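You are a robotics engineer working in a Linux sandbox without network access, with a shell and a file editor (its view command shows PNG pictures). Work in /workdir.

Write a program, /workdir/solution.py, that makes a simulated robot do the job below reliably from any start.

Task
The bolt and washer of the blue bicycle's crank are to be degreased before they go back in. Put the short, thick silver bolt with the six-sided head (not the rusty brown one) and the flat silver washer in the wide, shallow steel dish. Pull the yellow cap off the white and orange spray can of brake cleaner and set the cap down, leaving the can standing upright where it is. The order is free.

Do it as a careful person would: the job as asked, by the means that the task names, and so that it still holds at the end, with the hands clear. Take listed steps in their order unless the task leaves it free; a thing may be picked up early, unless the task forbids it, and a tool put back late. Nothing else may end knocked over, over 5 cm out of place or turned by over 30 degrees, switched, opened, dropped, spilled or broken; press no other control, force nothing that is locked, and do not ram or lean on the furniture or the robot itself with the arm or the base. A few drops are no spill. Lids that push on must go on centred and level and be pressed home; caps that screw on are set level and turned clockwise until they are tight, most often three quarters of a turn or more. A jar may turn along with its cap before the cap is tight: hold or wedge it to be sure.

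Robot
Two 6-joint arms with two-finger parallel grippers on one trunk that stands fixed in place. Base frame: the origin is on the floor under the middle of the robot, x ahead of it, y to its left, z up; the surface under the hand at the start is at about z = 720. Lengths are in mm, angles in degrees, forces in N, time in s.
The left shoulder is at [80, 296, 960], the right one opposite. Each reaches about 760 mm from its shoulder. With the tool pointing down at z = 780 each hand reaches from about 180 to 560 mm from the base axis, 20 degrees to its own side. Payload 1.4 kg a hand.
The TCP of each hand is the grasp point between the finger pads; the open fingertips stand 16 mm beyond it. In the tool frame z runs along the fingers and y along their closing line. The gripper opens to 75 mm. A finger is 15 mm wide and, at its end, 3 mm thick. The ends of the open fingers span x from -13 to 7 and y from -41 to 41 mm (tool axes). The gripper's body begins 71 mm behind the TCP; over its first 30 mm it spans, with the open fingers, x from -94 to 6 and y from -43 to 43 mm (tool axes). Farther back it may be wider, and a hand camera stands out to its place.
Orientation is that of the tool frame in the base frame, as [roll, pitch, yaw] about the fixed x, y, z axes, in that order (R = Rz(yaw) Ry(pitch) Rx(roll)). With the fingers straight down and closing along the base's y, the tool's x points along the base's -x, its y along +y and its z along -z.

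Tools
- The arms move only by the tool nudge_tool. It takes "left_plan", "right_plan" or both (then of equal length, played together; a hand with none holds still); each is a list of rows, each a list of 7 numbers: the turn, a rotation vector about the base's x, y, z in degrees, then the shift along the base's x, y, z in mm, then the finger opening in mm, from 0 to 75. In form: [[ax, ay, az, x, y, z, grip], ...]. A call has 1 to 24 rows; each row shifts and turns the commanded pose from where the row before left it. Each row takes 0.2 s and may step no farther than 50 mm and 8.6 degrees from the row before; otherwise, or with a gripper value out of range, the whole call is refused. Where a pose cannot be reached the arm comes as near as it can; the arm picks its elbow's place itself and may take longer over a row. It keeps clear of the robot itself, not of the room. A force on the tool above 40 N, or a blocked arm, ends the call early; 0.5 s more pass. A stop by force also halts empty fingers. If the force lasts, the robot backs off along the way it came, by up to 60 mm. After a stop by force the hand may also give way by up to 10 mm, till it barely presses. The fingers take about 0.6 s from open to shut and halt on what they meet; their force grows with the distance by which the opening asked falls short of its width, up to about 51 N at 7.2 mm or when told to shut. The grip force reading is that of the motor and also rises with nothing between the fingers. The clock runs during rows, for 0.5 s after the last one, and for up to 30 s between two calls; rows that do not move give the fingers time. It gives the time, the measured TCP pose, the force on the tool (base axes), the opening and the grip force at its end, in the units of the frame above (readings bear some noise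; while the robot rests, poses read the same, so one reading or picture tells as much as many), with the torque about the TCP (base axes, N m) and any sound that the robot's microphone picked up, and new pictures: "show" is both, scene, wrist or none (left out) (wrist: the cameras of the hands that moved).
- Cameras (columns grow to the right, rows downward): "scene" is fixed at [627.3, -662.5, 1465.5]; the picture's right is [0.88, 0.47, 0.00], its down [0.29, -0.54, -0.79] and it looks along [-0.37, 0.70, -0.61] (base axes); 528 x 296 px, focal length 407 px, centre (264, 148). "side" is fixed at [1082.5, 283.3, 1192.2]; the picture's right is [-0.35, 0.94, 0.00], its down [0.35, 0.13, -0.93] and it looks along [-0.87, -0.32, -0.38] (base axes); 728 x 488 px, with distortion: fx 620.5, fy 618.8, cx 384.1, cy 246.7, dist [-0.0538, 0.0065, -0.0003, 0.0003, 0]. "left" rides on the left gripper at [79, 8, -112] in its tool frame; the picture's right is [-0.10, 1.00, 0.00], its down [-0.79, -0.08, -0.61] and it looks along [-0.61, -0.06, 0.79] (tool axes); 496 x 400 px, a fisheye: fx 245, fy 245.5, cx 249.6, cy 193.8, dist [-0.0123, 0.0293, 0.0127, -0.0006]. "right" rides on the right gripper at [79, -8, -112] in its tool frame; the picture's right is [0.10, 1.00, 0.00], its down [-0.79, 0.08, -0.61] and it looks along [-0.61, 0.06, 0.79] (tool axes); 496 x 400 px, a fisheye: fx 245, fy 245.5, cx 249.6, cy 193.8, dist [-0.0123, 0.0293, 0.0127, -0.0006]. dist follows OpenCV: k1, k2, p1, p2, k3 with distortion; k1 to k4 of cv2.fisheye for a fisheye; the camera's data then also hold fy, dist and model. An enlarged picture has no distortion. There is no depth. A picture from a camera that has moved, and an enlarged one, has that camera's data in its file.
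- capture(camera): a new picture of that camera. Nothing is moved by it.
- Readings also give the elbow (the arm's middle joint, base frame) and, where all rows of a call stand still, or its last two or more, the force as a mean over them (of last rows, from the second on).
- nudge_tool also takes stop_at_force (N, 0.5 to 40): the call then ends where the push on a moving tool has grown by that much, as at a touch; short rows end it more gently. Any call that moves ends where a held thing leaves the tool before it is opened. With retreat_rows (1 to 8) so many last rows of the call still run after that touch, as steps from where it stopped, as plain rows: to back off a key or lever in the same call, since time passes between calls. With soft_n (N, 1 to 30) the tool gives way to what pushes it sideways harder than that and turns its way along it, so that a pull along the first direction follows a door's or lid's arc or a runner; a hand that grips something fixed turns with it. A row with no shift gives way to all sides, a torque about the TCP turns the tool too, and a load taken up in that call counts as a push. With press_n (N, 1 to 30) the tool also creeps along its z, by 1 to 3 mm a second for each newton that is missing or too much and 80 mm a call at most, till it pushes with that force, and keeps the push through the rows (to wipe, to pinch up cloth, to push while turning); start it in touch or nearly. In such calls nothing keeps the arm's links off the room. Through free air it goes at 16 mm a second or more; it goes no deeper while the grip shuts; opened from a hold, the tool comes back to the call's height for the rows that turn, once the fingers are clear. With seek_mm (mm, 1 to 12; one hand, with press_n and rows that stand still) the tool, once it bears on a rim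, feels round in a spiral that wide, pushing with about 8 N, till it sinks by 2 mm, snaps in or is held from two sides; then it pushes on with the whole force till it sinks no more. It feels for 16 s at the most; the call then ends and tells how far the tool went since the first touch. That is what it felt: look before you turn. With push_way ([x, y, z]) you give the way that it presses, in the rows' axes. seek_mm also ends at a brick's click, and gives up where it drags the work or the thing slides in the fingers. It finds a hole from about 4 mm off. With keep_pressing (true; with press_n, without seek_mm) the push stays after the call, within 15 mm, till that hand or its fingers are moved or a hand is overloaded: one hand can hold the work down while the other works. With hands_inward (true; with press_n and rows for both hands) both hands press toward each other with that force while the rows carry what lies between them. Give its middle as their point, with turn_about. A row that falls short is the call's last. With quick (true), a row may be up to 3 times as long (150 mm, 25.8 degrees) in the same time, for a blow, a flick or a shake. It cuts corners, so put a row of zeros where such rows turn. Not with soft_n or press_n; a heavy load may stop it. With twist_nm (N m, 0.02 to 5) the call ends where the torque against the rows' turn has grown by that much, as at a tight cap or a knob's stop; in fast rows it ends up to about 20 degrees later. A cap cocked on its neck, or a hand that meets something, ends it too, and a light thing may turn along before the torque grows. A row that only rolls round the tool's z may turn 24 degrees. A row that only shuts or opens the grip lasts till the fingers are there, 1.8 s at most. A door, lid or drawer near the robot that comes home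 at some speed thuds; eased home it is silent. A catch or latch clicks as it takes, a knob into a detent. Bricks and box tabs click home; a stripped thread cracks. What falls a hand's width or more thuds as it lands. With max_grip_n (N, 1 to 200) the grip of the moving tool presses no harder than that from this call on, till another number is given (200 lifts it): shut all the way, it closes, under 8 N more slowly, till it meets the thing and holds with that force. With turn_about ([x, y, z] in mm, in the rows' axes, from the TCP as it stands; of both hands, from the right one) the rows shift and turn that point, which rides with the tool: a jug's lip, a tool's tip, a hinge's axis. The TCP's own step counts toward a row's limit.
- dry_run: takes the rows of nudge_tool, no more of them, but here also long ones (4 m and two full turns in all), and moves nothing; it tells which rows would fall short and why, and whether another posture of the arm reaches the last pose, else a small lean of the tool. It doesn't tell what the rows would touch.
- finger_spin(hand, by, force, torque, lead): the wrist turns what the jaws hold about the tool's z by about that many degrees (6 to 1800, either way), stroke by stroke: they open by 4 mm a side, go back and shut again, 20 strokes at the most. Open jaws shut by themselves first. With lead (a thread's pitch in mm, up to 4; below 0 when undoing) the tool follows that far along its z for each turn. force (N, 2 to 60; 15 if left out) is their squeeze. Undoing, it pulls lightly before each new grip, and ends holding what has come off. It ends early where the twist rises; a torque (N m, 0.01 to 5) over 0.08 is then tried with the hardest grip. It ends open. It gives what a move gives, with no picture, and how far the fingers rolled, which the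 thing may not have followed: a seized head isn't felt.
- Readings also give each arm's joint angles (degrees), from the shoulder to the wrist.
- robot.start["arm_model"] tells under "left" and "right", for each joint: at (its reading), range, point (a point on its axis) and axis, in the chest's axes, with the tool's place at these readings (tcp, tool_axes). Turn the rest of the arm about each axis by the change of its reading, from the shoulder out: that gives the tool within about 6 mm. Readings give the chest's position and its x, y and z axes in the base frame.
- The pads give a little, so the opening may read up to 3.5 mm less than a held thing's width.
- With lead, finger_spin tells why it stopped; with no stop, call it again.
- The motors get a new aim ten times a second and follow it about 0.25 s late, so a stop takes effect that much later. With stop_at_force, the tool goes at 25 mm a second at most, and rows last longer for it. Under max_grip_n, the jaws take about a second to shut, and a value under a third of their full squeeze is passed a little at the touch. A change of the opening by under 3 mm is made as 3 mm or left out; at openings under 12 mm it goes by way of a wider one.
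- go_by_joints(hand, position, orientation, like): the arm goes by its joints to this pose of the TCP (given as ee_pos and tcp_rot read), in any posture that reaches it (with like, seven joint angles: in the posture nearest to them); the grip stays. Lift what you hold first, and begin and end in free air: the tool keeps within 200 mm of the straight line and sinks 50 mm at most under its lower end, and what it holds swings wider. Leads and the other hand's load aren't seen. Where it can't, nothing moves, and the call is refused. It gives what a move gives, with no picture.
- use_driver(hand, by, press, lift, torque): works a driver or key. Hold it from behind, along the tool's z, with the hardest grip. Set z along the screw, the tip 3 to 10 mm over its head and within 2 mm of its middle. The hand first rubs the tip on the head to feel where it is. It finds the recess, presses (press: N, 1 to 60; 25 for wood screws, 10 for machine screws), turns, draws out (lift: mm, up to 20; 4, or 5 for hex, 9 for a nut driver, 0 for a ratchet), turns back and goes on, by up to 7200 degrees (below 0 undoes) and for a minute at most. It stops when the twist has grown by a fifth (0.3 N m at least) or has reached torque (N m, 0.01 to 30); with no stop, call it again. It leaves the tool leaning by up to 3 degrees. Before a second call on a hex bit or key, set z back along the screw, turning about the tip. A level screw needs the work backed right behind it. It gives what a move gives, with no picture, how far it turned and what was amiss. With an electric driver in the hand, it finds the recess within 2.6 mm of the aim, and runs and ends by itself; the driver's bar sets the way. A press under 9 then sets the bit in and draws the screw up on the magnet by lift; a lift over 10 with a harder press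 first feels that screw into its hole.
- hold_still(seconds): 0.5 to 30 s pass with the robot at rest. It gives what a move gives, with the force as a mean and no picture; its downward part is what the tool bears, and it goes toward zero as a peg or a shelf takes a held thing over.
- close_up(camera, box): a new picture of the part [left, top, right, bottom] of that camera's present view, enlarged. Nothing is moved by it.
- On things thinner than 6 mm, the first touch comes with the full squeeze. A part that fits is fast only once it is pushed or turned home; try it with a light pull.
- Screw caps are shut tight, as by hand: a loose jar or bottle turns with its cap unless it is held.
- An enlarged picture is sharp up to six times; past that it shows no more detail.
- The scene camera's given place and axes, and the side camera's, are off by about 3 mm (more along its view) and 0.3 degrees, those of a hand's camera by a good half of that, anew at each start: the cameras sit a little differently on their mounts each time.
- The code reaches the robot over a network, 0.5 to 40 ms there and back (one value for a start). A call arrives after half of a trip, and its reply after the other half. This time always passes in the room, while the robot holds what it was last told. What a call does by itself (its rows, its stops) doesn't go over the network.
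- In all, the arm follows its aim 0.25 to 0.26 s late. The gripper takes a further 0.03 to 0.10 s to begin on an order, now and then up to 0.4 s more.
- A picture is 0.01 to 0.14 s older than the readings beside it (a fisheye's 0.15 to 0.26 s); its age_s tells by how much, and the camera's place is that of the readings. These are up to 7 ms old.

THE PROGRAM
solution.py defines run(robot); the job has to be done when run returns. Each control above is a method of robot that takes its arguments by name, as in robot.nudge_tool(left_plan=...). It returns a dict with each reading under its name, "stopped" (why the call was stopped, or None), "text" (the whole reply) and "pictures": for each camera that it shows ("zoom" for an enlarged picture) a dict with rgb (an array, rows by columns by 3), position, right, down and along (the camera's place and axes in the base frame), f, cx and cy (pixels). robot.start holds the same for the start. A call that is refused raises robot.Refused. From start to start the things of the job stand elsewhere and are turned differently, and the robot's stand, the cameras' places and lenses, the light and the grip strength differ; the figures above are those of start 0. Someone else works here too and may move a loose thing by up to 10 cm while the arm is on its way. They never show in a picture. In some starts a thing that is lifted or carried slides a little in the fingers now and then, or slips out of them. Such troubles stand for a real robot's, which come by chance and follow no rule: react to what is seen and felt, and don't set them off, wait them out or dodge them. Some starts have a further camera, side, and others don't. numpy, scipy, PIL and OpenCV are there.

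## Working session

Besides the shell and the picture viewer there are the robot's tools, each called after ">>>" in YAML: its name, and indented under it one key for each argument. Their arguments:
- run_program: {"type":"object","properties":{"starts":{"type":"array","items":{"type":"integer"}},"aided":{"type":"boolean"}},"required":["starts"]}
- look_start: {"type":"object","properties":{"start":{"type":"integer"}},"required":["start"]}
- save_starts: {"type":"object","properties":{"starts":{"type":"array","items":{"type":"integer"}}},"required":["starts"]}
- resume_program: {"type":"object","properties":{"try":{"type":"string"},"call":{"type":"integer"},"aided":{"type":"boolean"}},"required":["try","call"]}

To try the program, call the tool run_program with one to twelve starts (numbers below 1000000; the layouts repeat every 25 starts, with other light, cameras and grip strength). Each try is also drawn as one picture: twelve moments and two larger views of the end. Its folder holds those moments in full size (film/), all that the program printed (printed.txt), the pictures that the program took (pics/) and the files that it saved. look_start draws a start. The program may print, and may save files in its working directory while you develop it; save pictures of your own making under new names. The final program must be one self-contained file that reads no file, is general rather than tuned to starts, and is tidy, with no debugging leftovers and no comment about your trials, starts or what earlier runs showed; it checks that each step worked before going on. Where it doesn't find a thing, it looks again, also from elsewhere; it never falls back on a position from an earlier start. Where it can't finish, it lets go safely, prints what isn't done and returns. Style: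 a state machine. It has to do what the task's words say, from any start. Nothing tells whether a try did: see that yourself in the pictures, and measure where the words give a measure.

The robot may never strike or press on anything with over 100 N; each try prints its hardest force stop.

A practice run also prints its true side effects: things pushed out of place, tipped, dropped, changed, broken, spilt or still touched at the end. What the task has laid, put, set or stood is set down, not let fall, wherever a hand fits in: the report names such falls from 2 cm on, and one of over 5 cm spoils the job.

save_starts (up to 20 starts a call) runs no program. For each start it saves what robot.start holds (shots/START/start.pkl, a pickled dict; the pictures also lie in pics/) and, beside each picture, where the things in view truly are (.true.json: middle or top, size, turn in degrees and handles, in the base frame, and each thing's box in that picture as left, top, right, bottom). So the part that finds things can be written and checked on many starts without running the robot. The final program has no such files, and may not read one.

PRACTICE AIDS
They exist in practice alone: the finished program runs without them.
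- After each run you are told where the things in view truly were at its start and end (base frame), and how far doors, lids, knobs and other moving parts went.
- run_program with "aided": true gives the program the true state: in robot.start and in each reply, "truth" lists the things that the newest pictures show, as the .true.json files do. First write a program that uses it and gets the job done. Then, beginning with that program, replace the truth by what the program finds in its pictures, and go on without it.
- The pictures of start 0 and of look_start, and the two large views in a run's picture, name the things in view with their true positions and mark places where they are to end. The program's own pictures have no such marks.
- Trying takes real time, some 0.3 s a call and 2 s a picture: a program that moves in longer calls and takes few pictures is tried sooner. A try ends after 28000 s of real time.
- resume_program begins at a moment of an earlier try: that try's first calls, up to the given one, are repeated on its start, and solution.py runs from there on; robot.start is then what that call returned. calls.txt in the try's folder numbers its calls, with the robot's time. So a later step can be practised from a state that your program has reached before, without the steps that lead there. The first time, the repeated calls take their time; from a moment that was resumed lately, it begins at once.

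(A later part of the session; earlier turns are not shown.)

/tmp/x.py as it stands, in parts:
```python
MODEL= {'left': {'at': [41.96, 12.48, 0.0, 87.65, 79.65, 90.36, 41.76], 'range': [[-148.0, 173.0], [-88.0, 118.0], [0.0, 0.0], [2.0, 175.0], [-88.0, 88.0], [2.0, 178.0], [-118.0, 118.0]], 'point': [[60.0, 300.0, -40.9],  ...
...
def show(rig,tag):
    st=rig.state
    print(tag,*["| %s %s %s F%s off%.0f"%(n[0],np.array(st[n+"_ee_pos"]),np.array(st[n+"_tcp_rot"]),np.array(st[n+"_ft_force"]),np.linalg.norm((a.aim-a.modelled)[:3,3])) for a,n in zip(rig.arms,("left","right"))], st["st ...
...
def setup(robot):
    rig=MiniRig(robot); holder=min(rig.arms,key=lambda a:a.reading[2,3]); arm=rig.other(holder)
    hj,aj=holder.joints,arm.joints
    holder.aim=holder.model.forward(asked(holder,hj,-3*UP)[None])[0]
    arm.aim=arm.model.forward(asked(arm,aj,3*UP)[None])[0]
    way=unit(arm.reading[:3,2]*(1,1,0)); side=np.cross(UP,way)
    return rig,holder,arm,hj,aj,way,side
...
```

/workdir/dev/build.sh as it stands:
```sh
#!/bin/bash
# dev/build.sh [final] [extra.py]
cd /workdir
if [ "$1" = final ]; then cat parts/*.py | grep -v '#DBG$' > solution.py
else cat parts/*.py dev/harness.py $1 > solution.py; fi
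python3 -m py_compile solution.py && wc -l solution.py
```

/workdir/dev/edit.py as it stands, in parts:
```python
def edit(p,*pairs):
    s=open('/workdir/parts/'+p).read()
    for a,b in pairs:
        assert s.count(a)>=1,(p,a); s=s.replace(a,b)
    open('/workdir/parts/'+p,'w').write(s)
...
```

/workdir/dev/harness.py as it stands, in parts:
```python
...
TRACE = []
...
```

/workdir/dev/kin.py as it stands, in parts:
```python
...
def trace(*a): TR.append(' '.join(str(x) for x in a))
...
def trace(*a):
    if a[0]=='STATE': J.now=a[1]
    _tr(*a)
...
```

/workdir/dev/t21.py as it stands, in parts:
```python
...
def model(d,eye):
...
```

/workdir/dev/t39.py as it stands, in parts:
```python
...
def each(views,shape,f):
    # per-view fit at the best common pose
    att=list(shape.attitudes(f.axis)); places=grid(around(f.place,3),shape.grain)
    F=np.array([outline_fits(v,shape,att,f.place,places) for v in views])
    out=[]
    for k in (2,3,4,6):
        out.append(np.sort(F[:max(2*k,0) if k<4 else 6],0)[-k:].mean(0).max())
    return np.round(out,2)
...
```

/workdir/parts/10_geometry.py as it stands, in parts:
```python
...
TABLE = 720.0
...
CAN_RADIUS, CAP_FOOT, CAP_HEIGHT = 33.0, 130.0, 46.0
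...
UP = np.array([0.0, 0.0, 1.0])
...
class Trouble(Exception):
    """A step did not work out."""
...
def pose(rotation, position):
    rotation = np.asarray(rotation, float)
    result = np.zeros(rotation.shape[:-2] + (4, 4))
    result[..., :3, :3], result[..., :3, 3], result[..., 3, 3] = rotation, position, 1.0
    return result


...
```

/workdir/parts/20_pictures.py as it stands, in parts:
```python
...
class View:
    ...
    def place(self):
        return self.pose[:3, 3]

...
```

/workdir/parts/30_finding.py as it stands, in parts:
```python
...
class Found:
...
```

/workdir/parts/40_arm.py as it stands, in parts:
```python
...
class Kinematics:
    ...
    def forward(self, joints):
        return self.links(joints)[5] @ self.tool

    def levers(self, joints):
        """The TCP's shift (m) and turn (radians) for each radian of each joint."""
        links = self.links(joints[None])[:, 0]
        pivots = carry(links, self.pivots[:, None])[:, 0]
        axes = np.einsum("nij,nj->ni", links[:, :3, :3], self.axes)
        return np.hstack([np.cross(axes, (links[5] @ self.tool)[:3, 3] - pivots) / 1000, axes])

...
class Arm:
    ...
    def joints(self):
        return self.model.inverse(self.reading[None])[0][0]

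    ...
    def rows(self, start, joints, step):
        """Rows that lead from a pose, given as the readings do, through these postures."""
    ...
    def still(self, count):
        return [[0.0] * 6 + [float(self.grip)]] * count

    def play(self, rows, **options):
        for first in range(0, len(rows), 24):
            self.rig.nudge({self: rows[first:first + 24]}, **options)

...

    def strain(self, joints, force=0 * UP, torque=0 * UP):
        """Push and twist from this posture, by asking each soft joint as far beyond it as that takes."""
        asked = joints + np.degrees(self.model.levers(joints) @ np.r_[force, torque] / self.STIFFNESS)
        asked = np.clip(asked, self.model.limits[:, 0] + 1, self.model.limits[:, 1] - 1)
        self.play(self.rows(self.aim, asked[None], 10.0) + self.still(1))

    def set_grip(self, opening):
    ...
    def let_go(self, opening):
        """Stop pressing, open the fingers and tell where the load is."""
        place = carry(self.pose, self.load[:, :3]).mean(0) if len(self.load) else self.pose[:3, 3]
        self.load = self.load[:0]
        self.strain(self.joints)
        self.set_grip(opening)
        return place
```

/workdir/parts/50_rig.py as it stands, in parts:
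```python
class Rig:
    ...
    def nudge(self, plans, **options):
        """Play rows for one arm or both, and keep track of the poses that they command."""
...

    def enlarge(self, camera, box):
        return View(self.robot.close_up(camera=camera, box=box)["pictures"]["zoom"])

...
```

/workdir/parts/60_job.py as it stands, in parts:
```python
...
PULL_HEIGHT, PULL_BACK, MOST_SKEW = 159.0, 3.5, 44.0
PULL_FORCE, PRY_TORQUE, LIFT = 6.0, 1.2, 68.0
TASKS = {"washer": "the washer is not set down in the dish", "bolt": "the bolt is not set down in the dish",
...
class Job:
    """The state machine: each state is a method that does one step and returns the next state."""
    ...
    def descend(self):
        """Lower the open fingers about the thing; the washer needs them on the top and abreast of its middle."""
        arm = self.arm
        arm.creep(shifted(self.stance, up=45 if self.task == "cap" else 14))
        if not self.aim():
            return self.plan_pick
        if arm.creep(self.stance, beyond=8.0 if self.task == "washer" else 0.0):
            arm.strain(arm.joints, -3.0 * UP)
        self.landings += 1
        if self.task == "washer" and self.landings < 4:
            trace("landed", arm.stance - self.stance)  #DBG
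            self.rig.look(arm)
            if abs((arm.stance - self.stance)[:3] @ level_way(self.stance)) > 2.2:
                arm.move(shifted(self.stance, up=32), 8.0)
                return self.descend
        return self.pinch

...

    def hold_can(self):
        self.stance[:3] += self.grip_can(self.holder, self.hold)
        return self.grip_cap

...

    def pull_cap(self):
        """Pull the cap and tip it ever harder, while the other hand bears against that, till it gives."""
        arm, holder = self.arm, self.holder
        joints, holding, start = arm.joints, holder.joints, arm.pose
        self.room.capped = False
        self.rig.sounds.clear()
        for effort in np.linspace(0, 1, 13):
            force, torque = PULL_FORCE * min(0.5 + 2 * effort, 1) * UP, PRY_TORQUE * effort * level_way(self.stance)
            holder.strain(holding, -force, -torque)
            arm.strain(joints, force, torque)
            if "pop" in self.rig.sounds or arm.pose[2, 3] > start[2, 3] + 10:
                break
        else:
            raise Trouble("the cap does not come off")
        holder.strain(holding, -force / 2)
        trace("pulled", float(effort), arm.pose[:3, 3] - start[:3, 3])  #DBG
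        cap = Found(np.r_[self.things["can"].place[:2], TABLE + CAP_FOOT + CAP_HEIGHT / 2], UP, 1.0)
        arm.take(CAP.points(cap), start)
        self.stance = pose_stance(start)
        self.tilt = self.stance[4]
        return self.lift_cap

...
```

>>> resume_program:
  try: "031_start107"
  call: 265

```text
start 107: the program ran to its end; ended at 336 s after 61 calls; force stops 0; side effects: lubricant can is still touched; lubricant can/cap is still touched; picture: runs/034_start107/film.png
truly, at the start (base frame, mm): crank bolt middle [559.0, -217.0, 732.0], turned 20.0 degrees; parts dish middle [471.0, 198.0, 741.0], turned 155.0 degrees; 22 mm washer middle [389.0, 15.0, 721.0], turned 23.0 degrees; brake cleaner can middle [666.0, -16.0, 801.0], turned 120.0 degrees; open tin middle [380.0, -540.0, 757.0], turned -90.0 degrees; pedal middle [463.0, -691.0, 730.0], turned -10.0 degrees; pedal platform middle [460.0, -704.0, 730.0], turned to 0.0 degrees (shut 0.0, open 360.0); lid middle [666.0, -16.0, 873.0], turned 120.0 degrees
truly, at the end (base frame, mm): crank bolt middle [475.0, 208.0, 742.0], turned 119.0 degrees; parts dish middle [471.0, 198.0, 741.0], turned 155.0 degrees; brake cleaner can middle [683.0, -4.0, 804.0], turned 123.0 degrees; lid middle [678.0, -15.0, 887.0], turned 122.0 degrees; steel pin middle [779.0, 1.0, 723.0], turned -177.0 degrees; screwdriver middle [758.0, 161.0, 728.0], turned -152.0 degrees; 10 mm spanner middle [830.0, 78.0, 723.0], turned 152.0 degrees; crank dust cap middle [842.0, 34.0, 724.0], turned -90.0 degrees; crank dust cap middle [850.0, 100.0, 724.0], turned -90.0 degrees; socket wrench middle [853.0, -72.0, 730.0], turned -168.0 degrees; pliers handle middle [727.0, -214.0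, 725.0], turned to 0.0 degrees (shut 0.0, open 28.0); black pliers middle [725.0, -225.0, 725.0], turned 10.0 degrees; rusty bolt middle [913.0, 51.0, 726.0], turned -90.0 degrees; steel pipe middle [897.0, -134.0, 732.0], turned -157.0 degrees; pliers handle middle [718.0, -270.0, 726.0], turned to 0.0 degrees (shut 0.0, open 28.0); offset ring spanner middle [935.0, 140.0, 726.0], turned -96.0 degrees
truly, parts that move: pedal platform turns from 0 (shut) to 360 (open) degrees: 0 at the start, 0 to 0 on the way, 0 at the end; pliers handle turns from 0 (shut) to 28 (open) degrees: 0 at the start, 0 to 0 on the way, 0 at the end; pliers handle turns from 0 (shut) to 28 (open) degrees: 0 at the start, 0 to 0 on the way, 0 at the end
force 
 ok   [ -0.  -0. -10.] [0. 0. 0.] dj [-0.01  4.42  2.82  8.58  2.15  0.05] dx 98 drot 16.0 F[-8.5, 3.0, 11.9] 
 stop [ -0.   -0.  -10.5] [0. 0. 0.] dj [ 0.02  4.51  2.96  9.25  2.33 -0.18] dx 102 drot 16.7 a move was stopped: stopped in row 2 (left hand): the arm was blocked; the commanded pose is now the measured one
roll 
 ok   [-0. -0. -4.] [-1.19 -3.5   0.  ] dj [ 0.28 -0.97 -2.37 -9.55 -1.72 -6.89] dx 64 drot 18.9 F[-0.7, 0.9, -0.4] 
 stop [-0. -0. -4.] [-1.22 -3.6   0.  ] dj [ 0.31 -1.07 -2.49 -9.72 -1.68 -7.11] dx 67 drot 19.5 a move was stopped: stopped in row 2 (left hand): the arm was blocked; the commanded pose is now the measured one
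force again 
 ok   [-0. -0. -9.] [0. 0. 0.] dj [ 0.42  4.44 -0.2  14.26 -0.61  2.12] dx 96 drot 20.2 F[5.8, -0.3, 4.6] 
 stop [-0.  -0.  -9.5] [0. 0. 0.] dj [ 0.39  4.73 -0.11 14.37 -0.56  2.27] dx 100 drot 20.8 a move was stopped: stopped in row 2 (left hand): the arm was blocked; the commanded pose is now the measured one
time: 336.4
left_ee_pos: [675.1, -0.0, 826.2]
left_tcp_rot: [163.8, 81.0, 96.7]
left_ft_force: [-0.5, 0.6, 0.0]
left_mean force: [-0.45, 0.44, 0.07]
left_moment: [-0.03, -0.07, 0.04]
left_gripper_width: 65.0
left_grasp_force: 51.4
left_joint angles: [15.8, 75.6, 0.0, 55.0, -26.9, 39.7, -13.1]
left_elbow: [325.1, 225.0, 1025.9]
right_ee_pos: [686.1, -24.7, 887.9]
right_tcp_rot: [-108.6, 79.1, -37.6]
right_ft_force: [-0.5, 0.1, 0.1]
right_mean force: [0.09, -0.04, -0.24]
right_moment: [-0.01, -0.05, 0.01]
right_gripper_width: 64.6
right_grasp_force: 51.3
right_joint angles: [12.4, 71.5, 0.0, 54.2, -29.1, 31.9, -16.0]
right_elbow: [324.0, -242.0, 1044.1]
left joints allow a turn about the tool's z of: [100.0, -60.0]
chest position: [0.0, 0.1, 960.0]
chest axes: [[1.0, 0.0, 0.0], [0.0, 1.0, 0.0], [0.0, 0.0, 1.0]]
stops so far: 3
calls 61, robot time 336, real 84, cpu 1
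```

```bash
cd /workdir && grep -n "pop" runs/031_start111/trace.txt runs/025_start21/trace.txt runs/022_start5/trace.txt runs/019_start21/trace.txt; n=$(grep -n "STATE pull_cap" runs/031_start111/trace.txt | head -1 | cut -d: -f1); sed -n $((n-6)),$((n+24))p runs/031_start111/trace.txt; grep -n "STATE pull_cap" runs/025_start{7,30,19}/trace.txt runs/031_start119/trace.txt
```

```text
runs/031_start111/trace.txt:403:[267 285]    nudge right 3 [558.8 -60.8 895.6] F [-4.6 -1.6 -0.5] w 64.40 g 51.80  heard: pop
runs/025_start21/trace.txt:382:[262 263]    nudge left 3 [492.8 -49.7 903.4] F [ 0.3 -0.6 -3.1] w 64.60 g 49.70  heard: pop
runs/022_start5/trace.txt:736:[624 601]    nudge right 3 [665.5 -52.2 913.4] F [ 7.2  1.9 -3.1] w 64.10 g 53.00  heard: pop
runs/019_start21/trace.txt:433:[399 451]    nudge left 3 [489.8 -44.7 812.9] F [-3.4  1.1 12.6] w 65.40 g 50.30  heard: pop
[264 282] creep right [1.38 5.34 1.05] [ 0.01 -0.45 -0.08]
[265 282]    nudge right 2 [557.5 -64.8 893.8] F [-4.5 -1.4 -0.2] w 74.90 g 0.10 
[265 282] creep right [-0.01  2.51 -0.26] [-0.05 -0.24 -0.05]
[266 283]    nudge right 2 [559.  -61.6 895.5] F [-6.5 -2.7 -1.2] w 74.90 g 0.10 
[266 283] creep right [-1.49 -0.72 -1.96] [-0.1  -0.03 -0.13]
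[267 285]    nudge right 3 [558.8 -60.8 895.6] F [-4.6 -1.6 -0.5] w 64.40 g 51.80  heard: pop
[267 285] STATE pull_cap
[268 286]    nudge left 3 [556.6 -45.8 827.7] F [ 0.9 -0.8  1.2] w 65.50 g 52.00 
[269 288]    nudge right 4 [563.  -58.5 902.9] F [-2.9 -1.1 -1.5] w 64.40 g 52.20 
[270 289]    nudge left 2 [556.1 -46.4 826.9] F [ 1.1 -0.1  4.4] w 65.50 g 51.20 
[271 290]    nudge right 2 [562.9 -56.6 906.1] F [ 6.3  1.2 -0.2] w 64.00 g 51.10 
[272 291]    nudge left 3 [556.  -46.8 827.7] F [-3.   1.2  2.6] w 65.50 g 51.60 
[272 291] pulled 0.08 [ 3.9   4.33 10.48]
[272 291] STATE lift_cap
[272 291] creep right [-3.9  -4.33 57.52] [-1.8   1.56 -0.54]
[273 292]    nudge right 3 [561.5 -57.  919. ] F [-0.6 -0.7 -0.9] w 64.00 g 50.80 
[273 292] creep right [-2.61 -3.93 44.56] [-1.51  0.99 -0.56]
[274 293]    nudge right 3 [560.5 -59.2 927. ] F [ 5.6  0.2 -1.2] w 64.00 g 51.10 
[274 293] creep right [-1.62 -1.79 36.59] [-0.94  0.74 -0.8 ]
[275 294]    nudge right 3 [558.7 -61.5 931.1] F [-2.   0.5 -3.9] w 64.00 g 51.50 
[275 294] creep right [ 0.16  0.48 32.5 ] [-0.57  0.13 -0.51]
[276 295]    nudge right 3 [559.7 -60.3 942.9] F [-0.4 -0.3 -2.7] w 64.00 g 50.70 
[276 295] creep right [-0.82 -0.8  20.69] [-0.68  0.55 -0.65]
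[277 296]    nudge right 3 [557.7 -60.2 947.6] F [-0.5  0.1 -2.3] w 64.00 g 50.70 
[277 296] creep right [ 1.18 -0.95 16.01] [-0.55  0.19 -0.74]
[278 297]    nudge right 3 [558.8 -60.3 955.2] F [-3.1 -1.1 -2.6] w 64.00 g 50.70 
[278 297] creep right [ 0.1  -0.89  8.4 ] [-0.69  0.49 -0.73]
[279 298]    nudge right 2 [560.  -60.5 961.6] F [ 2.7  0.9 -0.2] w 64.00 g 50.70 
[279 298] creep right [-1.08 -0.73  1.96] [-0.81  0.9  -0.57]
[280 299]    nudge right 2 [558.6 -61.2 964.8] F [-3.1 -0.5 -2.1] w 64.00 g 51.00 
[280 299] creep right [ 0.31 -0.06 -1.22] [-0.44  0.69 -0.62]
runs/025_start7/trace.txt:459:[334 334] STATE pull_cap
runs/025_start7/trace.txt:637:[471 444] STATE pull_cap
runs/025_start30/trace.txt:664:[566 542] STATE pull_cap
runs/025_start30/trace.txt:875:[750 798] STATE pull_cap
runs/025_start30/trace.txt:1048:[882 904] STATE pull_cap
runs/025_start19/trace.txt:511:[365 330] STATE pull_cap
runs/031_start119/trace.txt:392:[274 277] STATE pull_cap
runs/031_start119/trace.txt:577:[417 408] STATE pull_cap
```

```bash
cd /workdir && cat dev/edit.py && python3 - <<'EOF'
exec(open('dev/edit.py').read())
edit('40_arm',
('''    def strain(self, joints, force=0 * UP, torque=0 * UP):
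        """Push and twist from this posture, by asking each soft joint as far beyond it as that takes."""
        asked = joints + np.degrees(self.model.levers(joints) @ np.r_[force, torque] / self.STIFFNESS)
        asked = np.clip(asked, self.model.limits[:, 0] + 1, self.model.limits[:, 1] - 1)
        self.play(self.rows(self.aim, asked[None], 10.0) + self.still(1))
''','''    def strained(self, joints, up=0.0, pitch=0.0):
        """What to ask of the soft joints to push up (N) and twist about y (N m) from this posture."""
        asked = joints + np.degrees(self.model.levers(joints) @ [0, 0, up, 0, pitch, 0] / self.STIFFNESS)
        return np.clip(asked, self.model.limits[:, 0] + 1, self.model.limits[:, 1] - 1)

    def lead(self, joints, asked):
        """How far ahead of the TCP its command lies; the robot takes too much of that for a blocked arm."""
        return np.linalg.norm(np.subtract(*self.model.forward(np.array([asked, joints]))[:, :3, 3]))

    def press(self, force):
        """Stay in place and press down with this force."""
        self.rig.ask({self: self.strained(self.joints, -force)})
'''),
('''        self.strain(self.joints)
''','''        self.press(0.0)
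'''))
edit('50_rig',
('''    def enlarge(self''','''    def ask(self, postures):
        """Command these joint angles for one arm, or for both together."""
        plans = {arm: arm.rows(arm.aim, joints[None], 10.0) for arm, joints in postures.items()}
        count = max(map(len, plans.values())) + 1
        self.nudge({arm: rows + arm.still(count - len(rows)) for arm, rows in plans.items()})

    def enlarge(self'''))
edit('60_job',
('arm.strain(arm.joints, -3.0 * UP)','arm.press(3.0)'),
('PULL_FORCE, PRY_TORQUE, LIFT = 6.0, 1.2, 68.0','PULLS, MOST_LEAD, LIFT = np.arange(3.0, 16.5, 1.0), 88.0, 68.0'),
('''    def hold_can(self):
''','''    def hold_can(self):
        self.rig.sounds.clear()
'''))
s=open('parts/60_job.py').read()
a=s.index('    def pull_cap(self):'); b=s.index('        cap = Found(np.r_[self.things["can"].place[:2], TABLE + CAP_FOOT')
s=s[:a]+'''    def pull_apart(self, postures, force):
        """Pull the cap up and hold the can down. Where the arms would give too far, they also pry."""
        for pry in np.arange(0.0, 3.0, 0.1):
            asked = {self.arm: self.arm.strained(postures[self.arm], force, pry),
                     self.holder: self.holder.strained(postures[self.holder], 1.0 - force, -pry)}
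            if all(arm.lead(postures[arm], asked[arm]) < MOST_LEAD for arm in asked):
                break
        trace("pull", float(force), float(pry))  #DBG
        self.rig.ask(asked)

    def pull_cap(self):
        """Pull ever harder till the cap gives."""
        arm, holder = self.arm, self.holder
        postures, start = {each: each.joints for each in self.rig.arms}, arm.pose
        gap = start[2, 3] - holder.pose[2, 3]
        self.room.capped = False
        for force in PULLS:
            self.pull_apart(postures, force)
            if "pop" in self.rig.sounds or arm.pose[2, 3] - holder.pose[2, 3] > gap + 12:
                break
        else:
            self.rig.ask(postures)
            raise Trouble("the cap does not come off")
        self.rig.ask({holder: holder.strained(postures[holder], -3.0)})
        trace("pulled", float(force), arm.pose[:3, 3] - start[:3, 3])  #DBG
'''+s[b:]
open('parts/60_job.py','w').write(s)
EOF
grep -n "strain(" parts/*.py
cat > /tmp/exp.py <<'EOF'
def MAIN(robot):
    rig,holder,arm,hj,aj,way,side=setup(robot)
    if not PRE: holder.aim,arm.aim=holder.modelled,arm.modelled
    job=Job.__new__(Job); job.rig,job.arm,job.holder=rig,arm,holder
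    show(rig,"start")
    for f in PULLS:
        job.pull_apart({holder:hj,arm:aj},f)
        if f>8 or "pop" in rig.sounds: show(rig,TRACE[-3][-14:])
        if "pop" in rig.sounds: break
    rig.ask({holder: holder.strained(hj, -3.0)}); show(rig,"end")
EOF
mk(){ (cat dev/model$1.py; echo "PRE=$2"; cat dev/e12_base.py /tmp/exp.py) > /tmp/x.py; dev/build.sh /tmp/x.py; }; mk 7 0
```

```text
def edit(p,*pairs):
    s=open('/workdir/parts/'+p).read()
    for a,b in pairs:
        assert s.count(a)>=1,(p,a); s=s.replace(a,b)
    open('/workdir/parts/'+p,'w').write(s)
def cut(p,a,b):
    s=open('/workdir/parts/'+p).read(); i=s.index(a); return s[i:s.index(b,i)]
parts/40_arm.py:243:    def strain(self, joints, force=0 * UP, torque=0 * UP):
parts/40_arm.py:262:        self.strain(self.joints)
parts/60_job.py:311:            arm.strain(arm.joints, -3.0 * UP)
parts/60_job.py:489:            holder.strain(holding, -force, -torque)
parts/60_job.py:490:            arm.strain(joints, force, torque)
parts/60_job.py:495:        holder.strain(holding, -force / 2)
1879 solution.pyTraceback (most recent call last):
  File "<stdin>", line 2, in <module>
  File "<string>", line 2, in edit
FileNotFoundError: [Errno 2] No such file or directory: '/workdir/parts/40_arm'
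```

>>> resume_program:
  try: "025_start7"
  call: 334

```text
start 7: the program ran to its end; ended at 334 s after 0 calls; force stops 0; side effects: lubricant can is still touched; lubricant can/cap is still touched; picture: runs/035_start7/film.png
truly, at the start (base frame, mm): crank bolt middle [559.0, -217.0, 732.0], turned 20.0 degrees; parts dish middle [471.0, 198.0, 741.0], turned 155.0 degrees; 22 mm washer middle [389.0, 15.0, 721.0], turned 23.0 degrees; brake cleaner can middle [666.0, -16.0, 801.0], turned 120.0 degrees; open tin middle [380.0, -540.0, 757.0], turned -90.0 degrees; pedal middle [463.0, -691.0, 730.0], turned -10.0 degrees; pedal platform middle [460.0, -704.0, 730.0], turned to 0.0 degrees (shut 0.0, open 360.0); lid middle [666.0, -16.0, 873.0], turned 120.0 degrees
truly, at the end (base frame, mm): crank bolt middle [479.0, 216.0, 742.0], turned -22.0 degrees; parts dish middle [471.0, 198.0, 741.0], turned 155.0 degrees; 22 mm washer middle [452.0, 197.0, 735.0], turned 47.0 degrees; brake cleaner can middle [666.0, -16.0, 801.0], turned 120.0 degrees; lid middle [666.0, -16.0, 873.0], turned 120.0 degrees; steel pin middle [779.0, 1.0, 723.0], turned -177.0 degrees; screwdriver middle [758.0, 160.0, 728.0], turned -152.0 degrees; crank dust cap middle [842.0, 34.0, 724.0], turned -90.0 degrees; 10 mm spanner middle [830.0, 78.0, 723.0], turned 152.0 degrees; crank dust cap middle [850.0, 100.0, 724.0], turned -90.0 degrees; pliers handle middle [727.0, -214.0, 725.0], turned to 0.0 degrees (shut 0.0, open 28.0); socket wrench middle [853.0, -72.0, 730.0], turned -168.0 degrees; black pliers middle [725.0, -225.0, 725.0], turned 10.0 degrees; rusty bolt middle [913.0, 51.0, 726.0], turned -90.0 degrees; steel pipe middle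 [897.0, -134.0, 732.0], turned -157.0 degrees; pliers handle middle [718.0, -270.0, 726.0], turned to 0.0 degrees (shut 0.0, open 28.0)
truly, parts that move: pedal platform turns from 0 (shut) to 360 (open) degrees: 0 at the start, 0 to 0 on the way, 0 at the end; pliers handle turns from 0 (shut) to 28 (open) degrees: 0 at the start, 0 to 0 on the way, 0 at the end; pliers handle turns from 0 (shut) to 28 (open) degrees: 0 at the start, 0 to 0 on the way, 0 at the end
start | l [660.1 -11.4 823.7] [-161.3   79.   127.6] F[-2.2  1.5  2.2] off0 | r [674.9 -22.4 875.7] [-179.8   83.9 -107.9] F[-6.2 -1.8  1.8] off0  
Traceback (most recent call last):
  File "solution.py", line 1837, in run
    MAIN(Spy(robot))
    ~~~~^^^^^^^^^^^^
  File "solution.py", line 1875, in MAIN
    for f in PULLS:
             ^^^^^
NameError: name 'PULLS' is not defined. Did you mean: 'CALLS'?

calls 0, robot time 0, real 0, cpu 0
```

```bash
cd /workdir && python3 - <<'EOF'
exec(open('dev/edit.py').read())
edit('40_arm.py',
('''    def strain(self, joints, force=0 * UP, torque=0 * UP):
        """Push and twist from this posture, by asking each soft joint as far beyond it as that takes."""
        asked = joints + np.degrees(self.model.levers(joints) @ np.r_[force, torque] / self.STIFFNESS)
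        asked = np.clip(asked, self.model.limits[:, 0] + 1, self.model.limits[:, 1] - 1)
        self.play(self.rows(self.aim, asked[None], 10.0) + self.still(1))
''','''    def strained(self, joints, up=0.0, pitch=0.0):
        """What to ask of the soft joints to push up (N) and twist about y (N m) from this posture."""
        asked = joints + np.degrees(self.model.levers(joints) @ [0, 0, up, 0, pitch, 0] / self.STIFFNESS)
        return np.clip(asked, self.model.limits[:, 0] + 1, self.model.limits[:, 1] - 1)

    def lead(self, joints, asked):
        """How far ahead of the TCP its command lies; the robot takes too much of that for a blocked arm."""
        return np.linalg.norm(np.subtract(*self.model.forward(np.array([asked, joints]))[:, :3, 3]))

    def press(self, force):
        """Stay in place and press down with this force."""
        self.rig.ask({self: self.strained(self.joints, -force)})
'''),
('''        self.strain(self.joints)
''','''        self.press(0.0)
'''))
edit('50_rig.py',
('''    def enlarge(self''','''    def ask(self, postures):
        """Command these joint angles for one arm, or for both together."""
        plans = {arm: arm.rows(arm.aim, joints[None], 10.0) for arm, joints in postures.items()}
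        count = max(map(len, plans.values())) + 1
        self.nudge({arm: rows + arm.still(count - len(rows)) for arm, rows in plans.items()})

    def enlarge(self'''))
edit('60_job.py',
('arm.strain(arm.joints, -3.0 * UP)','arm.press(3.0)'),
('PULL_FORCE, PRY_TORQUE, LIFT = 6.0, 1.2, 68.0','PULLS, MOST_LEAD, LIFT = np.arange(3.0, 16.5, 1.0), 88.0, 68.0'),
('''    def hold_can(self):
''','''    def hold_can(self):
        self.rig.sounds.clear()
'''))
s=open('parts/60_job.py').read()
a=s.index('    def pull_cap(self):'); b=s.index('        cap = Found(np.r_[self.things["can"].place[:2], TABLE + CAP_FOOT')
s=s[:a]+'''    def pull_apart(self, postures, force):
        """Pull the cap up and hold the can down. Where the arms would give too far, they also pry."""
        for pry in np.arange(0.0, 3.0, 0.1):
            asked = {self.arm: self.arm.strained(postures[self.arm], force, pry),
                     self.holder: self.holder.strained(postures[self.holder], 1.0 - force, -pry)}
            if all(arm.lead(postures[arm], asked[arm]) < MOST_LEAD for arm in asked):
                break
        trace("pull", float(force), float(pry))  #DBG
        self.rig.ask(asked)

    def pull_cap(self):
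        """Pull ever harder till the cap gives."""
        arm, holder = self.arm, self.holder
        postures, start = {each: each.joints for each in self.rig.arms}, arm.pose
        gap = start[2, 3] - holder.pose[2, 3]
        self.room.capped = False
        for force in PULLS:
            self.pull_apart(postures, force)
            if "pop" in self.rig.sounds or arm.pose[2, 3] - holder.pose[2, 3] > gap + 12:
                break
        else:
            self.rig.ask(postures)
            raise Trouble("the cap does not come off")
        self.rig.ask({holder: holder.strained(postures[holder], -3.0)})
        trace("pulled", float(force), arm.pose[:3, 3] - start[:3, 3])  #DBG
'''+s[b:]
open('parts/60_job.py','w').write(s)
EOF
grep -n "strain(" parts/*.py
cat > dev/mk.sh <<'EOF'
#!/bin/bash
# dev/mk.sh MODEL PRE
cd /workdir; (cat dev/model$1.py; echo "PRE=$2"; cat dev/e12_base.py /tmp/exp.py) > /tmp/x.py; dev/build.sh /tmp/x.py
EOF
chmod +x dev/mk.sh; dev/mk.sh 7 0
```

```text
1902 solution.py
```

>>> resume_program:
  try: "025_start7"
  call: 334

```text
start 7: the program ran to its end; ended at 339 s after 4 calls; force stops 0; side effects: lubricant can is still touched; lubricant can/cap is still touched; picture: runs/036_start7/film.png
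truly, at the start (base frame, mm): crank bolt middle [559.0, -217.0, 732.0], turned 20.0 degrees; parts dish middle [471.0, 198.0, 741.0], turned 155.0 degrees; 22 mm washer middle [389.0, 15.0, 721.0], turned 23.0 degrees; brake cleaner can middle [666.0, -16.0, 801.0], turned 120.0 degrees; open tin middle [380.0, -540.0, 757.0], turned -90.0 degrees; pedal middle [463.0, -691.0, 730.0], turned -10.0 degrees; pedal platform middle [460.0, -704.0, 730.0], turned to 0.0 degrees (shut 0.0, open 360.0); lid middle [666.0, -16.0, 873.0], turned 120.0 degrees
truly, at the end (base frame, mm): crank bolt middle [479.0, 216.0, 742.0], turned -22.0 degrees; parts dish middle [471.0, 198.0, 741.0], turned 155.0 degrees; 22 mm washer middle [452.0, 197.0, 735.0], turned 47.0 degrees; brake cleaner can middle [667.0, -17.0, 801.0], turned 120.0 degrees; lid middle [671.0, -15.0, 886.0], turned 121.0 degrees; steel pin middle [779.0, 1.0, 723.0], turned -177.0 degrees; screwdriver middle [758.0, 160.0, 728.0], turned -152.0 degrees; crank dust cap middle [842.0, 34.0, 724.0], turned -90.0 degrees; 10 mm spanner middle [830.0, 78.0, 723.0], turned 152.0 degrees; crank dust cap middle [850.0, 100.0, 724.0], turned -90.0 degrees; pliers handle middle [727.0, -214.0, 725.0], turned to 0.0 degrees (shut 0.0, open 28.0); socket wrench middle [853.0, -72.0, 730.0], turned -168.0 degrees; black pliers middle [725.0, -225.0, 725.0], turned 10.0 degrees; rusty bolt middle [913.0, 51.0, 726.0], turned -90.0 degrees; steel pipe middle [897.0, -134.0, 732.0], turned -157.0 degrees; pliers handle middle [718.0, -270.0, 726.0], turned to 0.0 degrees (shut 0.0, open 28.0)
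truly, parts that move: pedal platform turns from 0 (shut) to 360 (open) degrees: 0 at the start, 0 to 0 on the way, 0 at the end; pliers handle turns from 0 (shut) to 28 (open) degrees: 0 at the start, 0 to 0 on the way, 0 at the end; pliers handle turns from 0 (shut) to 28 (open) degrees: 0 at the start, 0 to 0 on the way, 0 at the end
start | l [660.1 -11.4 823.7] [-161.3   79.   127.6] F[-2.2  1.5  2.2] off0 | r [674.9 -22.4 875.7] [-179.8   83.9 -107.9] F[-6.2 -1.8  1.8] off0  
pull 5.00 0.00 | l [660.5 -11.2 822. ] [-161.1   78.7  127.8] F[-5.7  2.7  5.3] off39 | r [677.3 -21.8 882.8] [-156.9   84.9  -84.9] F[ 4.2 -0.2 -3.1] off41  ['heard: pop']
end | l [660.5 -11.3 822.5] [-161.2   78.8  127.7] F[-4.1  1.8  4.1] off30 | r [680.1 -21.  889.9] [-137.5   84.8  -65.5] F[ 2.7 -0.1 -4.6] off34  
calls 4, robot time 339, real 5, cpu 0
```

```bash
cd /workdir && dev/mk.sh 7 1
```

```text
1902 solution.py
```

>>> resume_program:
  try: "025_start7"
  call: 336

```text
start 7: the program ran to its end; ended at 346 s after 7 calls; force stops 0; side effects: lubricant can is still touched; lubricant can/cap is still touched; picture: runs/037_start7/film.png
truly, at the start (base frame, mm): crank bolt middle [559.0, -217.0, 732.0], turned 20.0 degrees; parts dish middle [471.0, 198.0, 741.0], turned 155.0 degrees; 22 mm washer middle [389.0, 15.0, 721.0], turned 23.0 degrees; brake cleaner can middle [666.0, -16.0, 801.0], turned 120.0 degrees; open tin middle [380.0, -540.0, 757.0], turned -90.0 degrees; pedal middle [463.0, -691.0, 730.0], turned -10.0 degrees; pedal platform middle [460.0, -704.0, 730.0], turned to 0.0 degrees (shut 0.0, open 360.0); lid middle [666.0, -16.0, 873.0], turned 120.0 degrees
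truly, at the end (base frame, mm): crank bolt middle [479.0, 216.0, 742.0], turned -22.0 degrees; parts dish middle [471.0, 198.0, 741.0], turned 155.0 degrees; 22 mm washer middle [452.0, 197.0, 735.0], turned 47.0 degrees; brake cleaner can middle [666.0, -16.0, 801.0], turned 120.0 degrees; lid middle [678.0, -12.0, 934.0], turned 121.0 degrees; steel pin middle [779.0, 1.0, 723.0], turned -177.0 degrees; screwdriver middle [758.0, 160.0, 728.0], turned -152.0 degrees; crank dust cap middle [842.0, 34.0, 724.0], turned -90.0 degrees; 10 mm spanner middle [830.0, 78.0, 723.0], turned 152.0 degrees; crank dust cap middle [850.0, 100.0, 724.0], turned -90.0 degrees; pliers handle middle [727.0, -214.0, 725.0], turned to 0.0 degrees (shut 0.0, open 28.0); socket wrench middle [853.0, -72.0, 730.0], turned -168.0 degrees; black pliers middle [725.0, -225.0, 725.0], turned 10.0 degrees; rusty bolt middle [913.0, 51.0, 726.0], turned -90.0 degrees; steel pipe middle [897.0, -134.0, 732.0], turned -157.0 degrees; pliers handle middle [718.0, -270.0, 726.0], turned to 0.0 degrees (shut 0.0, open 28.0)
truly, parts that move: pedal platform turns from 0 (shut) to 360 (open) degrees: 0 at the start, 0 to 0 on the way, 0 at the end; pliers handle turns from 0 (shut) to 28 (open) degrees: 0 at the start, 0 to 0 on the way, 0 at the end; pliers handle turns from 0 (shut) to 28 (open) degrees: 0 at the start, 0 to 0 on the way, 0 at the end
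start | l [660.1 -10.3 822.2] [-161.2   78.8  127.8] F[ 2.3 -0.4  4.5] off30 | r [675.1 -22.6 876.9] [-177.2   84.  -105.2] F[ 1.7  0.2 -3.2] off29  
pull 8.00 0.00 | l [660.8  -9.5 820.3] [-160.4   78.6  128.5] F[0.  0.3 8.3] off69 | r [687.2 -20.8 935.7] [-93.8  80.7 -21.7] F[13.   2.8 -4.1] off18  ['heard: pop']
end | l [660.7 -10.1 822. ] [-160.9   79.2  127.9] F[-1.8  0.3  3.5] off30 | r [686.7 -19.3 936.4] [-93.2  80.6 -21. ] F[ 5.3  0.6 -2. ] off18  
calls 7, robot time 346, real 9, cpu 0
```

```bash
cd /workdir && dev/mk.sh 106 1
```

```text
1902 solution.py
```

>>> resume_program:
  try: "031_start106"
  call: 264

```text
start 106: the program ran to its end; ended at 280 s after 12 calls; force stops 0; side effects: lubricant can is still touched; lubricant can/cap is still touched; picture: runs/038_start106/film.png
truly, at the start (base frame, mm): crank bolt middle [393.0, -171.0, 732.0], turned 53.0 degrees; parts dish middle [535.0, 141.0, 741.0], turned 65.0 degrees; 22 mm washer middle [371.0, 121.0, 721.0], turned 101.0 degrees; brake cleaner can middle [477.0, -28.0, 801.0], turned -98.0 degrees; lid middle [477.0, -28.0, 873.0], turned -98.0 degrees
truly, at the end (base frame, mm): crank bolt middle [557.0, 138.0, 746.0], turned 88.0 degrees; parts dish middle [535.0, 141.0, 741.0], turned 65.0 degrees; 22 mm washer middle [518.0, 142.0, 735.0], turned 98.0 degrees; brake cleaner can middle [479.0, -28.0, 801.0], turned -99.0 degrees; lid middle [492.0, -47.0, 926.0], turned -101.0 degrees; pliers handle middle [727.0, -214.0, 725.0], turned to 0.0 degrees (shut 0.0, open 28.0); steel pin middle [779.0, 1.0, 723.0], turned -177.0 degrees; screwdriver middle [758.0, 160.0, 728.0], turned -152.0 degrees; black pliers middle [725.0, -225.0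, 725.0], turned 10.0 degrees; pliers handle middle [718.0, -270.0, 726.0], turned to 0.0 degrees (shut 0.0, open 28.0); red pliers middle [723.0, -292.0, 726.0], turned 2.0 degrees; 13 mm spanner middle [691.0, -340.0, 723.0], turned -177.0 degrees; 10 mm spanner middle [830.0, 78.0, 723.0], turned 152.0 degrees; crank dust cap middle [842.0, 34.0, 724.0], turned -90.0 degrees; socket wrench middle [853.0, -72.0, 730.0], turned -168.0 degrees; crank dust cap middle [850.0, 100.0, 724.0], turned -90.0 degrees
truly, parts that move: pliers handle turns from 0 (shut) to 28 (open) degrees: 0 at the start, 0 to 0 on the way, 0 at the end; pliers handle turns from 0 (shut) to 28 (open) degrees: 0 at the start, 0 to 0 on the way, 0 at the end; pedal platform turns from 0 (shut) to 360 (open) degrees: 0 at the start, 0 to 0 on the way, 0 at the end; pliers handle turns from 0 (shut) to 28 (open) degrees: 0 at the start, 0 to 0 on the way, 0 at the end
start | l [476.7 -22.3 903.7] [179.1  52.7  82.7] F[ 3.6 -0.4 -1.7] off19 | r [485.6 -38.9 808.8] [ 154.1   75.9 -127. ] F[ 0.2 -0.8  3.7] off18  
pull 9.00 0.00 | l [477.4 -22.6 905.4] [178.6  52.9  82.3] F[ 4.2 -1.2 -6.9] off55 | r [485.7 -38.8 807.8] [ 154.5   75.7 -126.8] F[-1.  -0.2  6.8] off49  
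ull 10.00 0.00 | l [477.4 -22.6 905.6] [178.6  52.9  82.3] F[-0.2  0.5 -8.6] off61 | r [485.9 -39.2 807.4] [ 154.4   75.6 -127. ] F[-1.7 -0.6  9.5] off55  
ull 11.00 0.00 | l [477.5 -22.3 906.3] [178.5  53.   82.3] F[ 5.4 -0.7 -8.2] off67 | r [485.7 -38.9 807.3] [ 154.3   75.6 -127. ] F[-1.  -0.1  9. ] off61  
ull 12.00 0.00 | l [477.4 -22.5 906.5] [178.3  53.   82. ] F[ -2.6   1.4 -11.3] off73 | r [485.9 -39.  807.1] [ 154.2   75.7 -127.3] F[-0.2 -0.5 10.4] off67  
ull 13.00 0.00 | l [487.7 -38.4 956.8] [166.8  58.8  70.4] F[ 1.8  0.2 -2. ] off26 | r [486.  -39.  806.4] [ 154.1   75.5 -127.4] F[-1.9 -1.  12. ] off72  ['heard: pop']
end | l [487.6 -38.5 957.2] [166.8  58.9  70.3] F[ 2.1 -0.1 -1.8] off25 | r [486.4 -38.3 808.5] [ 154.5   76.1 -126.7] F[-1.6 -1.2  2.7] off19  
calls 12, robot time 280, real 12, cpu 0
```

```bash
cd /workdir && dev/mk.sh 119 1
```

```text
1902 solution.py
```

>>> resume_program:
  try: "031_start119"
  call: 276

```text
start 119: the program ran to its end; ended at 292 s after 12 calls; force stops 0; side effects: lubricant can is still touched; lubricant can/cap is still touched; picture: runs/039_start119/film.png
truly, at the start (base frame, mm): crank bolt middle [368.0, -225.0, 732.0], turned 88.0 degrees; parts dish middle [538.0, 224.0, 741.0], turned 121.0 degrees; 22 mm washer middle [562.0, 56.0, 721.0], turned -1.0 degrees; brake cleaner can middle [459.0, -43.0, 801.0], turned 17.0 degrees; lid middle [459.0, -43.0, 873.0], turned 17.0 degrees
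truly, at the end (base frame, mm): crank bolt middle [527.0, 222.0, 746.0], turned 138.0 degrees; parts dish middle [538.0, 224.0, 741.0], turned 121.0 degrees; 22 mm washer middle [553.0, 225.0, 735.0], turned -1.0 degrees; brake cleaner can middle [460.0, -42.0, 801.0], turned 18.0 degrees; lid middle [475.0, -25.0, 918.0], turned 18.0 degrees; screwdriver middle [758.0, 161.0, 728.0], turned -152.0 degrees; steel pin middle [779.0, 1.0, 723.0], turned -177.0 degrees; 13 mm spanner middle [691.0, -340.0, 723.0], turned -177.0 degrees; 10 mm spanner middle [830.0, 78.0, 723.0], turned 152.0 degrees; socket wrench middle [853.0, -72.0, 730.0], turned -168.0 degrees; crank dust cap middle [850.0, 100.0, 724.0], turned -90.0 degrees
truly, parts that move: pliers handle turns from 0 (shut) to 28 (open) degrees: 0 at the start, 0 to 0 on the way, 0 at the end; pedal platform turns from 0 (shut) to 360 (open) degrees: 0 at the start, 0 to 0 on the way, 0 at the end
start | l [456.  -29.6 816.7] [-148.1   76.5  132. ] F[ 1.  -0.1  3.3] off21 | r [453.3 -45.3 904.7] [-177.2   51.3  -83.6] F[-2.2 -1.2 -3.2] off16  
pull 9.00 0.00 | l [455.9 -28.8 815.3] [-148.6   76.2  131.8] F[ 1.9 -0.7  7.4] off55 | r [454.6 -45.7 906.6] [-176.6   51.4  -83.1] F[-1.2 -0.4 -8. ] off47  
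ull 10.00 0.00 | l [455.8 -28.8 814.6] [-148.7   76.2  131.8] F[0.9 0.5 8.1] off61 | r [454.4 -45.2 906.9] [-176.6   51.4  -83.1] F[-0.3 -0.3 -7.9] off52  
ull 11.00 0.00 | l [455.7 -28.6 814.2] [-148.8   76.1  131.8] F[-0.1  0.1  9.4] off68 | r [454.6 -45.  907.1] [-176.5   51.5  -82.9] F[ 0.4 -0.9 -8.8] off57  
ull 12.00 0.00 | l [455.3 -28.4 813.8] [-148.5   76.   132.1] F[ 1.3 -0.6  9.9] off74 | r [454.8 -45.3 907.3] [-176.3   51.5  -82.8] F[ -2.4  -0.6 -10.3] off63  
ull 13.00 0.00 | l [455.7 -27.5 813.3] [-148.1   75.9  132.8] F[-1.1 -0.3 12.3] off81 | r [466.1 -30.5 950.4] [-165.3   56.6  -72.2] F[-4.  -0.9 -2.5] off21  ['heard: pop']
end | l [456.  -28.7 816.7] [-148.1   76.6  132.6] F[-0.2 -0.1  1.5] off21 | r [466.  -30.4 950.7] [-165.3   56.7  -72.2] F[-3.  -0.9 -3.1] off21  
calls 12, robot time 292, real 19, cpu 1
```

```bash
cd /workdir && sed -i 's/for f in PULLS:/for f in (6,16):/' /tmp/exp.py && dev/mk.sh 107 1
```

```text
1902 solution.py
```

>>> resume_program:
  try: "031_start107"
  call: 265

```text
start 107: the program ran to its end; ended at 279 s after 2 calls; force stops 0; side effects: lubricant can is still touched; lubricant can/cap is still touched; picture: runs/040_start107/film.png
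truly, at the start (base frame, mm): crank bolt middle [559.0, -217.0, 732.0], turned 20.0 degrees; parts dish middle [471.0, 198.0, 741.0], turned 155.0 degrees; 22 mm washer middle [389.0, 15.0, 721.0], turned 23.0 degrees; brake cleaner can middle [666.0, -16.0, 801.0], turned 120.0 degrees; open tin middle [380.0, -540.0, 757.0], turned -90.0 degrees; pedal middle [463.0, -691.0, 730.0], turned -10.0 degrees; pedal platform middle [460.0, -704.0, 730.0], turned to 0.0 degrees (shut 0.0, open 360.0); lid middle [666.0, -16.0, 873.0], turned 120.0 degrees
truly, at the end (base frame, mm): crank bolt middle [475.0, 208.0, 742.0], turned 119.0 degrees; parts dish middle [471.0, 198.0, 741.0], turned 155.0 degrees; brake cleaner can middle [667.0, -17.0, 801.0], turned 120.0 degrees; lid middle [674.0, -14.0, 907.0], turned 121.0 degrees; steel pin middle [779.0, 1.0, 723.0], turned -177.0 degrees; screwdriver middle [758.0, 161.0, 728.0], turned -152.0 degrees; crank dust cap middle [842.0, 34.0, 724.0], turned -90.0 degrees; 10 mm spanner middle [830.0, 78.0, 723.0], turned 152.0 degrees; crank dust cap middle [850.0, 100.0, 724.0], turned -90.0 degrees; pliers handle middle [727.0, -214.0, 725.0], turned to 0.0 degrees (shut 0.0, open 28.0); socket wrench middle [853.0, -72.0, 730.0], turned -168.0 degrees; black pliers middle [725.0, -225.0, 725.0], turned 10.0 degrees; rusty bolt middle [913.0, 51.0, 726.0], turned -90.0 degrees; steel pipe middle [897.0, -134.0, 732.0], turned -157.0 degrees; pliers handle middle [718.0, -270.0, 726.0], turned to 0.0 degrees (shut 0.0, open 28.0); red pliers middle [723.0, -292.0, 726.0], turned 2.0 degrees
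truly, parts that move: pedal platform turns from 0 (shut) to 360 (open) degrees: 0 at the start, 0 to 0 on the way, 0 at the end; pliers handle turns from 0 (shut) to 28 (open) degrees: 0 at the start, 0 to 0 on the way, 0 at the end; pliers handle turns from 0 (shut) to 28 (open) degrees: 0 at the start, 0 to 0 on the way, 0 at the end
start | l [660.3  -9.7 822.4] [-158.8   78.4  130.4] F[0.1 1.7 3.2] off30 | r [675.9 -23.1 875.1] [-170.3   84.   -99. ] F[ 0.6 -0.9 -3.4] off30  
pull 6.00 0.00 | l [660.3  -9.2 821.4] [-158.9   78.3  130.3] F[ 1.  -0.8  5.1] off50 | r [682.8 -20.4 908. ] [-114.4   83.5  -42.9] F[ 3.8  2.1 -3.3] off26  ['heard: pop']
end | l [660.3 -10.1 822.4] [-159.5   78.2  129.5] F[-5.2  2.1  2.9] off31 | r [683.  -20.5 908.6] [-113.4   83.4  -41.9] F[ 4.3  1.4 -3.1] off25  
calls 2, robot time 279, real 3, cpu 1
```

```bash
cd /workdir && sed -i 's/for f in (6,16):/for f in (16,):/' /tmp/exp.py && dev/mk.sh 107 1
```

```text
1902 solution.py
```

>>> resume_program:
  try: "031_start107"
  call: 265

```text
start 107: the program ran to its end; ended at 280 s after 2 calls; force stops 0; side effects: lubricant can is still touched; lubricant can/cap is still touched; picture: runs/041_start107/film.png
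truly, at the start (base frame, mm): crank bolt middle [559.0, -217.0, 732.0], turned 20.0 degrees; parts dish middle [471.0, 198.0, 741.0], turned 155.0 degrees; 22 mm washer middle [389.0, 15.0, 721.0], turned 23.0 degrees; brake cleaner can middle [666.0, -16.0, 801.0], turned 120.0 degrees; open tin middle [380.0, -540.0, 757.0], turned -90.0 degrees; pedal middle [463.0, -691.0, 730.0], turned -10.0 degrees; pedal platform middle [460.0, -704.0, 730.0], turned to 0.0 degrees (shut 0.0, open 360.0); lid middle [666.0, -16.0, 873.0], turned 120.0 degrees
truly, at the end (base frame, mm): crank bolt middle [475.0, 208.0, 742.0], turned 119.0 degrees; parts dish middle [471.0, 198.0, 741.0], turned 155.0 degrees; brake cleaner can middle [672.0, -16.0, 802.0], turned 121.0 degrees; lid middle [663.0, -12.0, 954.0], turned 122.0 degrees; steel pin middle [779.0, 1.0, 723.0], turned -177.0 degrees; screwdriver middle [758.0, 161.0, 728.0], turned -152.0 degrees; crank dust cap middle [842.0, 34.0, 724.0], turned -90.0 degrees; 10 mm spanner middle [830.0, 78.0, 723.0], turned 152.0 degrees; crank dust cap middle [850.0, 100.0, 724.0], turned -90.0 degrees; socket wrench middle [853.0, -72.0, 730.0], turned -168.0 degrees; pliers handle middle [727.0, -214.0, 725.0], turned to 0.0 degrees (shut 0.0, open 28.0); black pliers middle [725.0, -225.0, 725.0], turned 10.0 degrees; rusty bolt middle [913.0, 51.0, 726.0], turned -90.0 degrees; steel pipe middle [897.0, -134.0, 732.0], turned -157.0 degrees; pliers handle middle [718.0, -270.0, 726.0], turned to 0.0 degrees (shut 0.0, open 28.0); red pliers middle [723.0, -292.0, 726.0], turned 2.0 degrees
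truly, parts that move: pedal platform turns from 0 (shut) to 360 (open) degrees: 0 at the start, 0 to 0 on the way, 0 at the end; pliers handle turns from 0 (shut) to 28 (open) degrees: 0 at the start, 0 to 0 on the way, 0 at the end; pliers handle turns from 0 (shut) to 28 (open) degrees: 0 at the start, 0 to 0 on the way, 0 at the end
start | l [660.3  -9.7 822.4] [-158.8   78.4  130.4] F[0.1 1.7 3.2] off30 | r [675.9 -23.1 875.1] [-170.3   84.   -99. ] F[ 0.6 -0.9 -3.4] off30  
ull 16.00 2.40 | l [665.4 -10.2 821.5] [154.2  79.1  82.1] F[-6.2  1.7 12.3] off82 | r [672.5 -19.  955.9] [ 108.3   85.7 -179. ] F[-1.3  0.5 -0.5] off7  ['heard: pop']
end | l [665.4 -10.  823. ] [-168.4   79.4  121.9] F[ 4.2 -1.1  0.7] off33 | r [672.2 -18.7 956.1] [ 107.5   85.6 -179.7] F[ 0.6 -0.4 -1. ] off7  
calls 2, robot time 280, real 4, cpu 0
```

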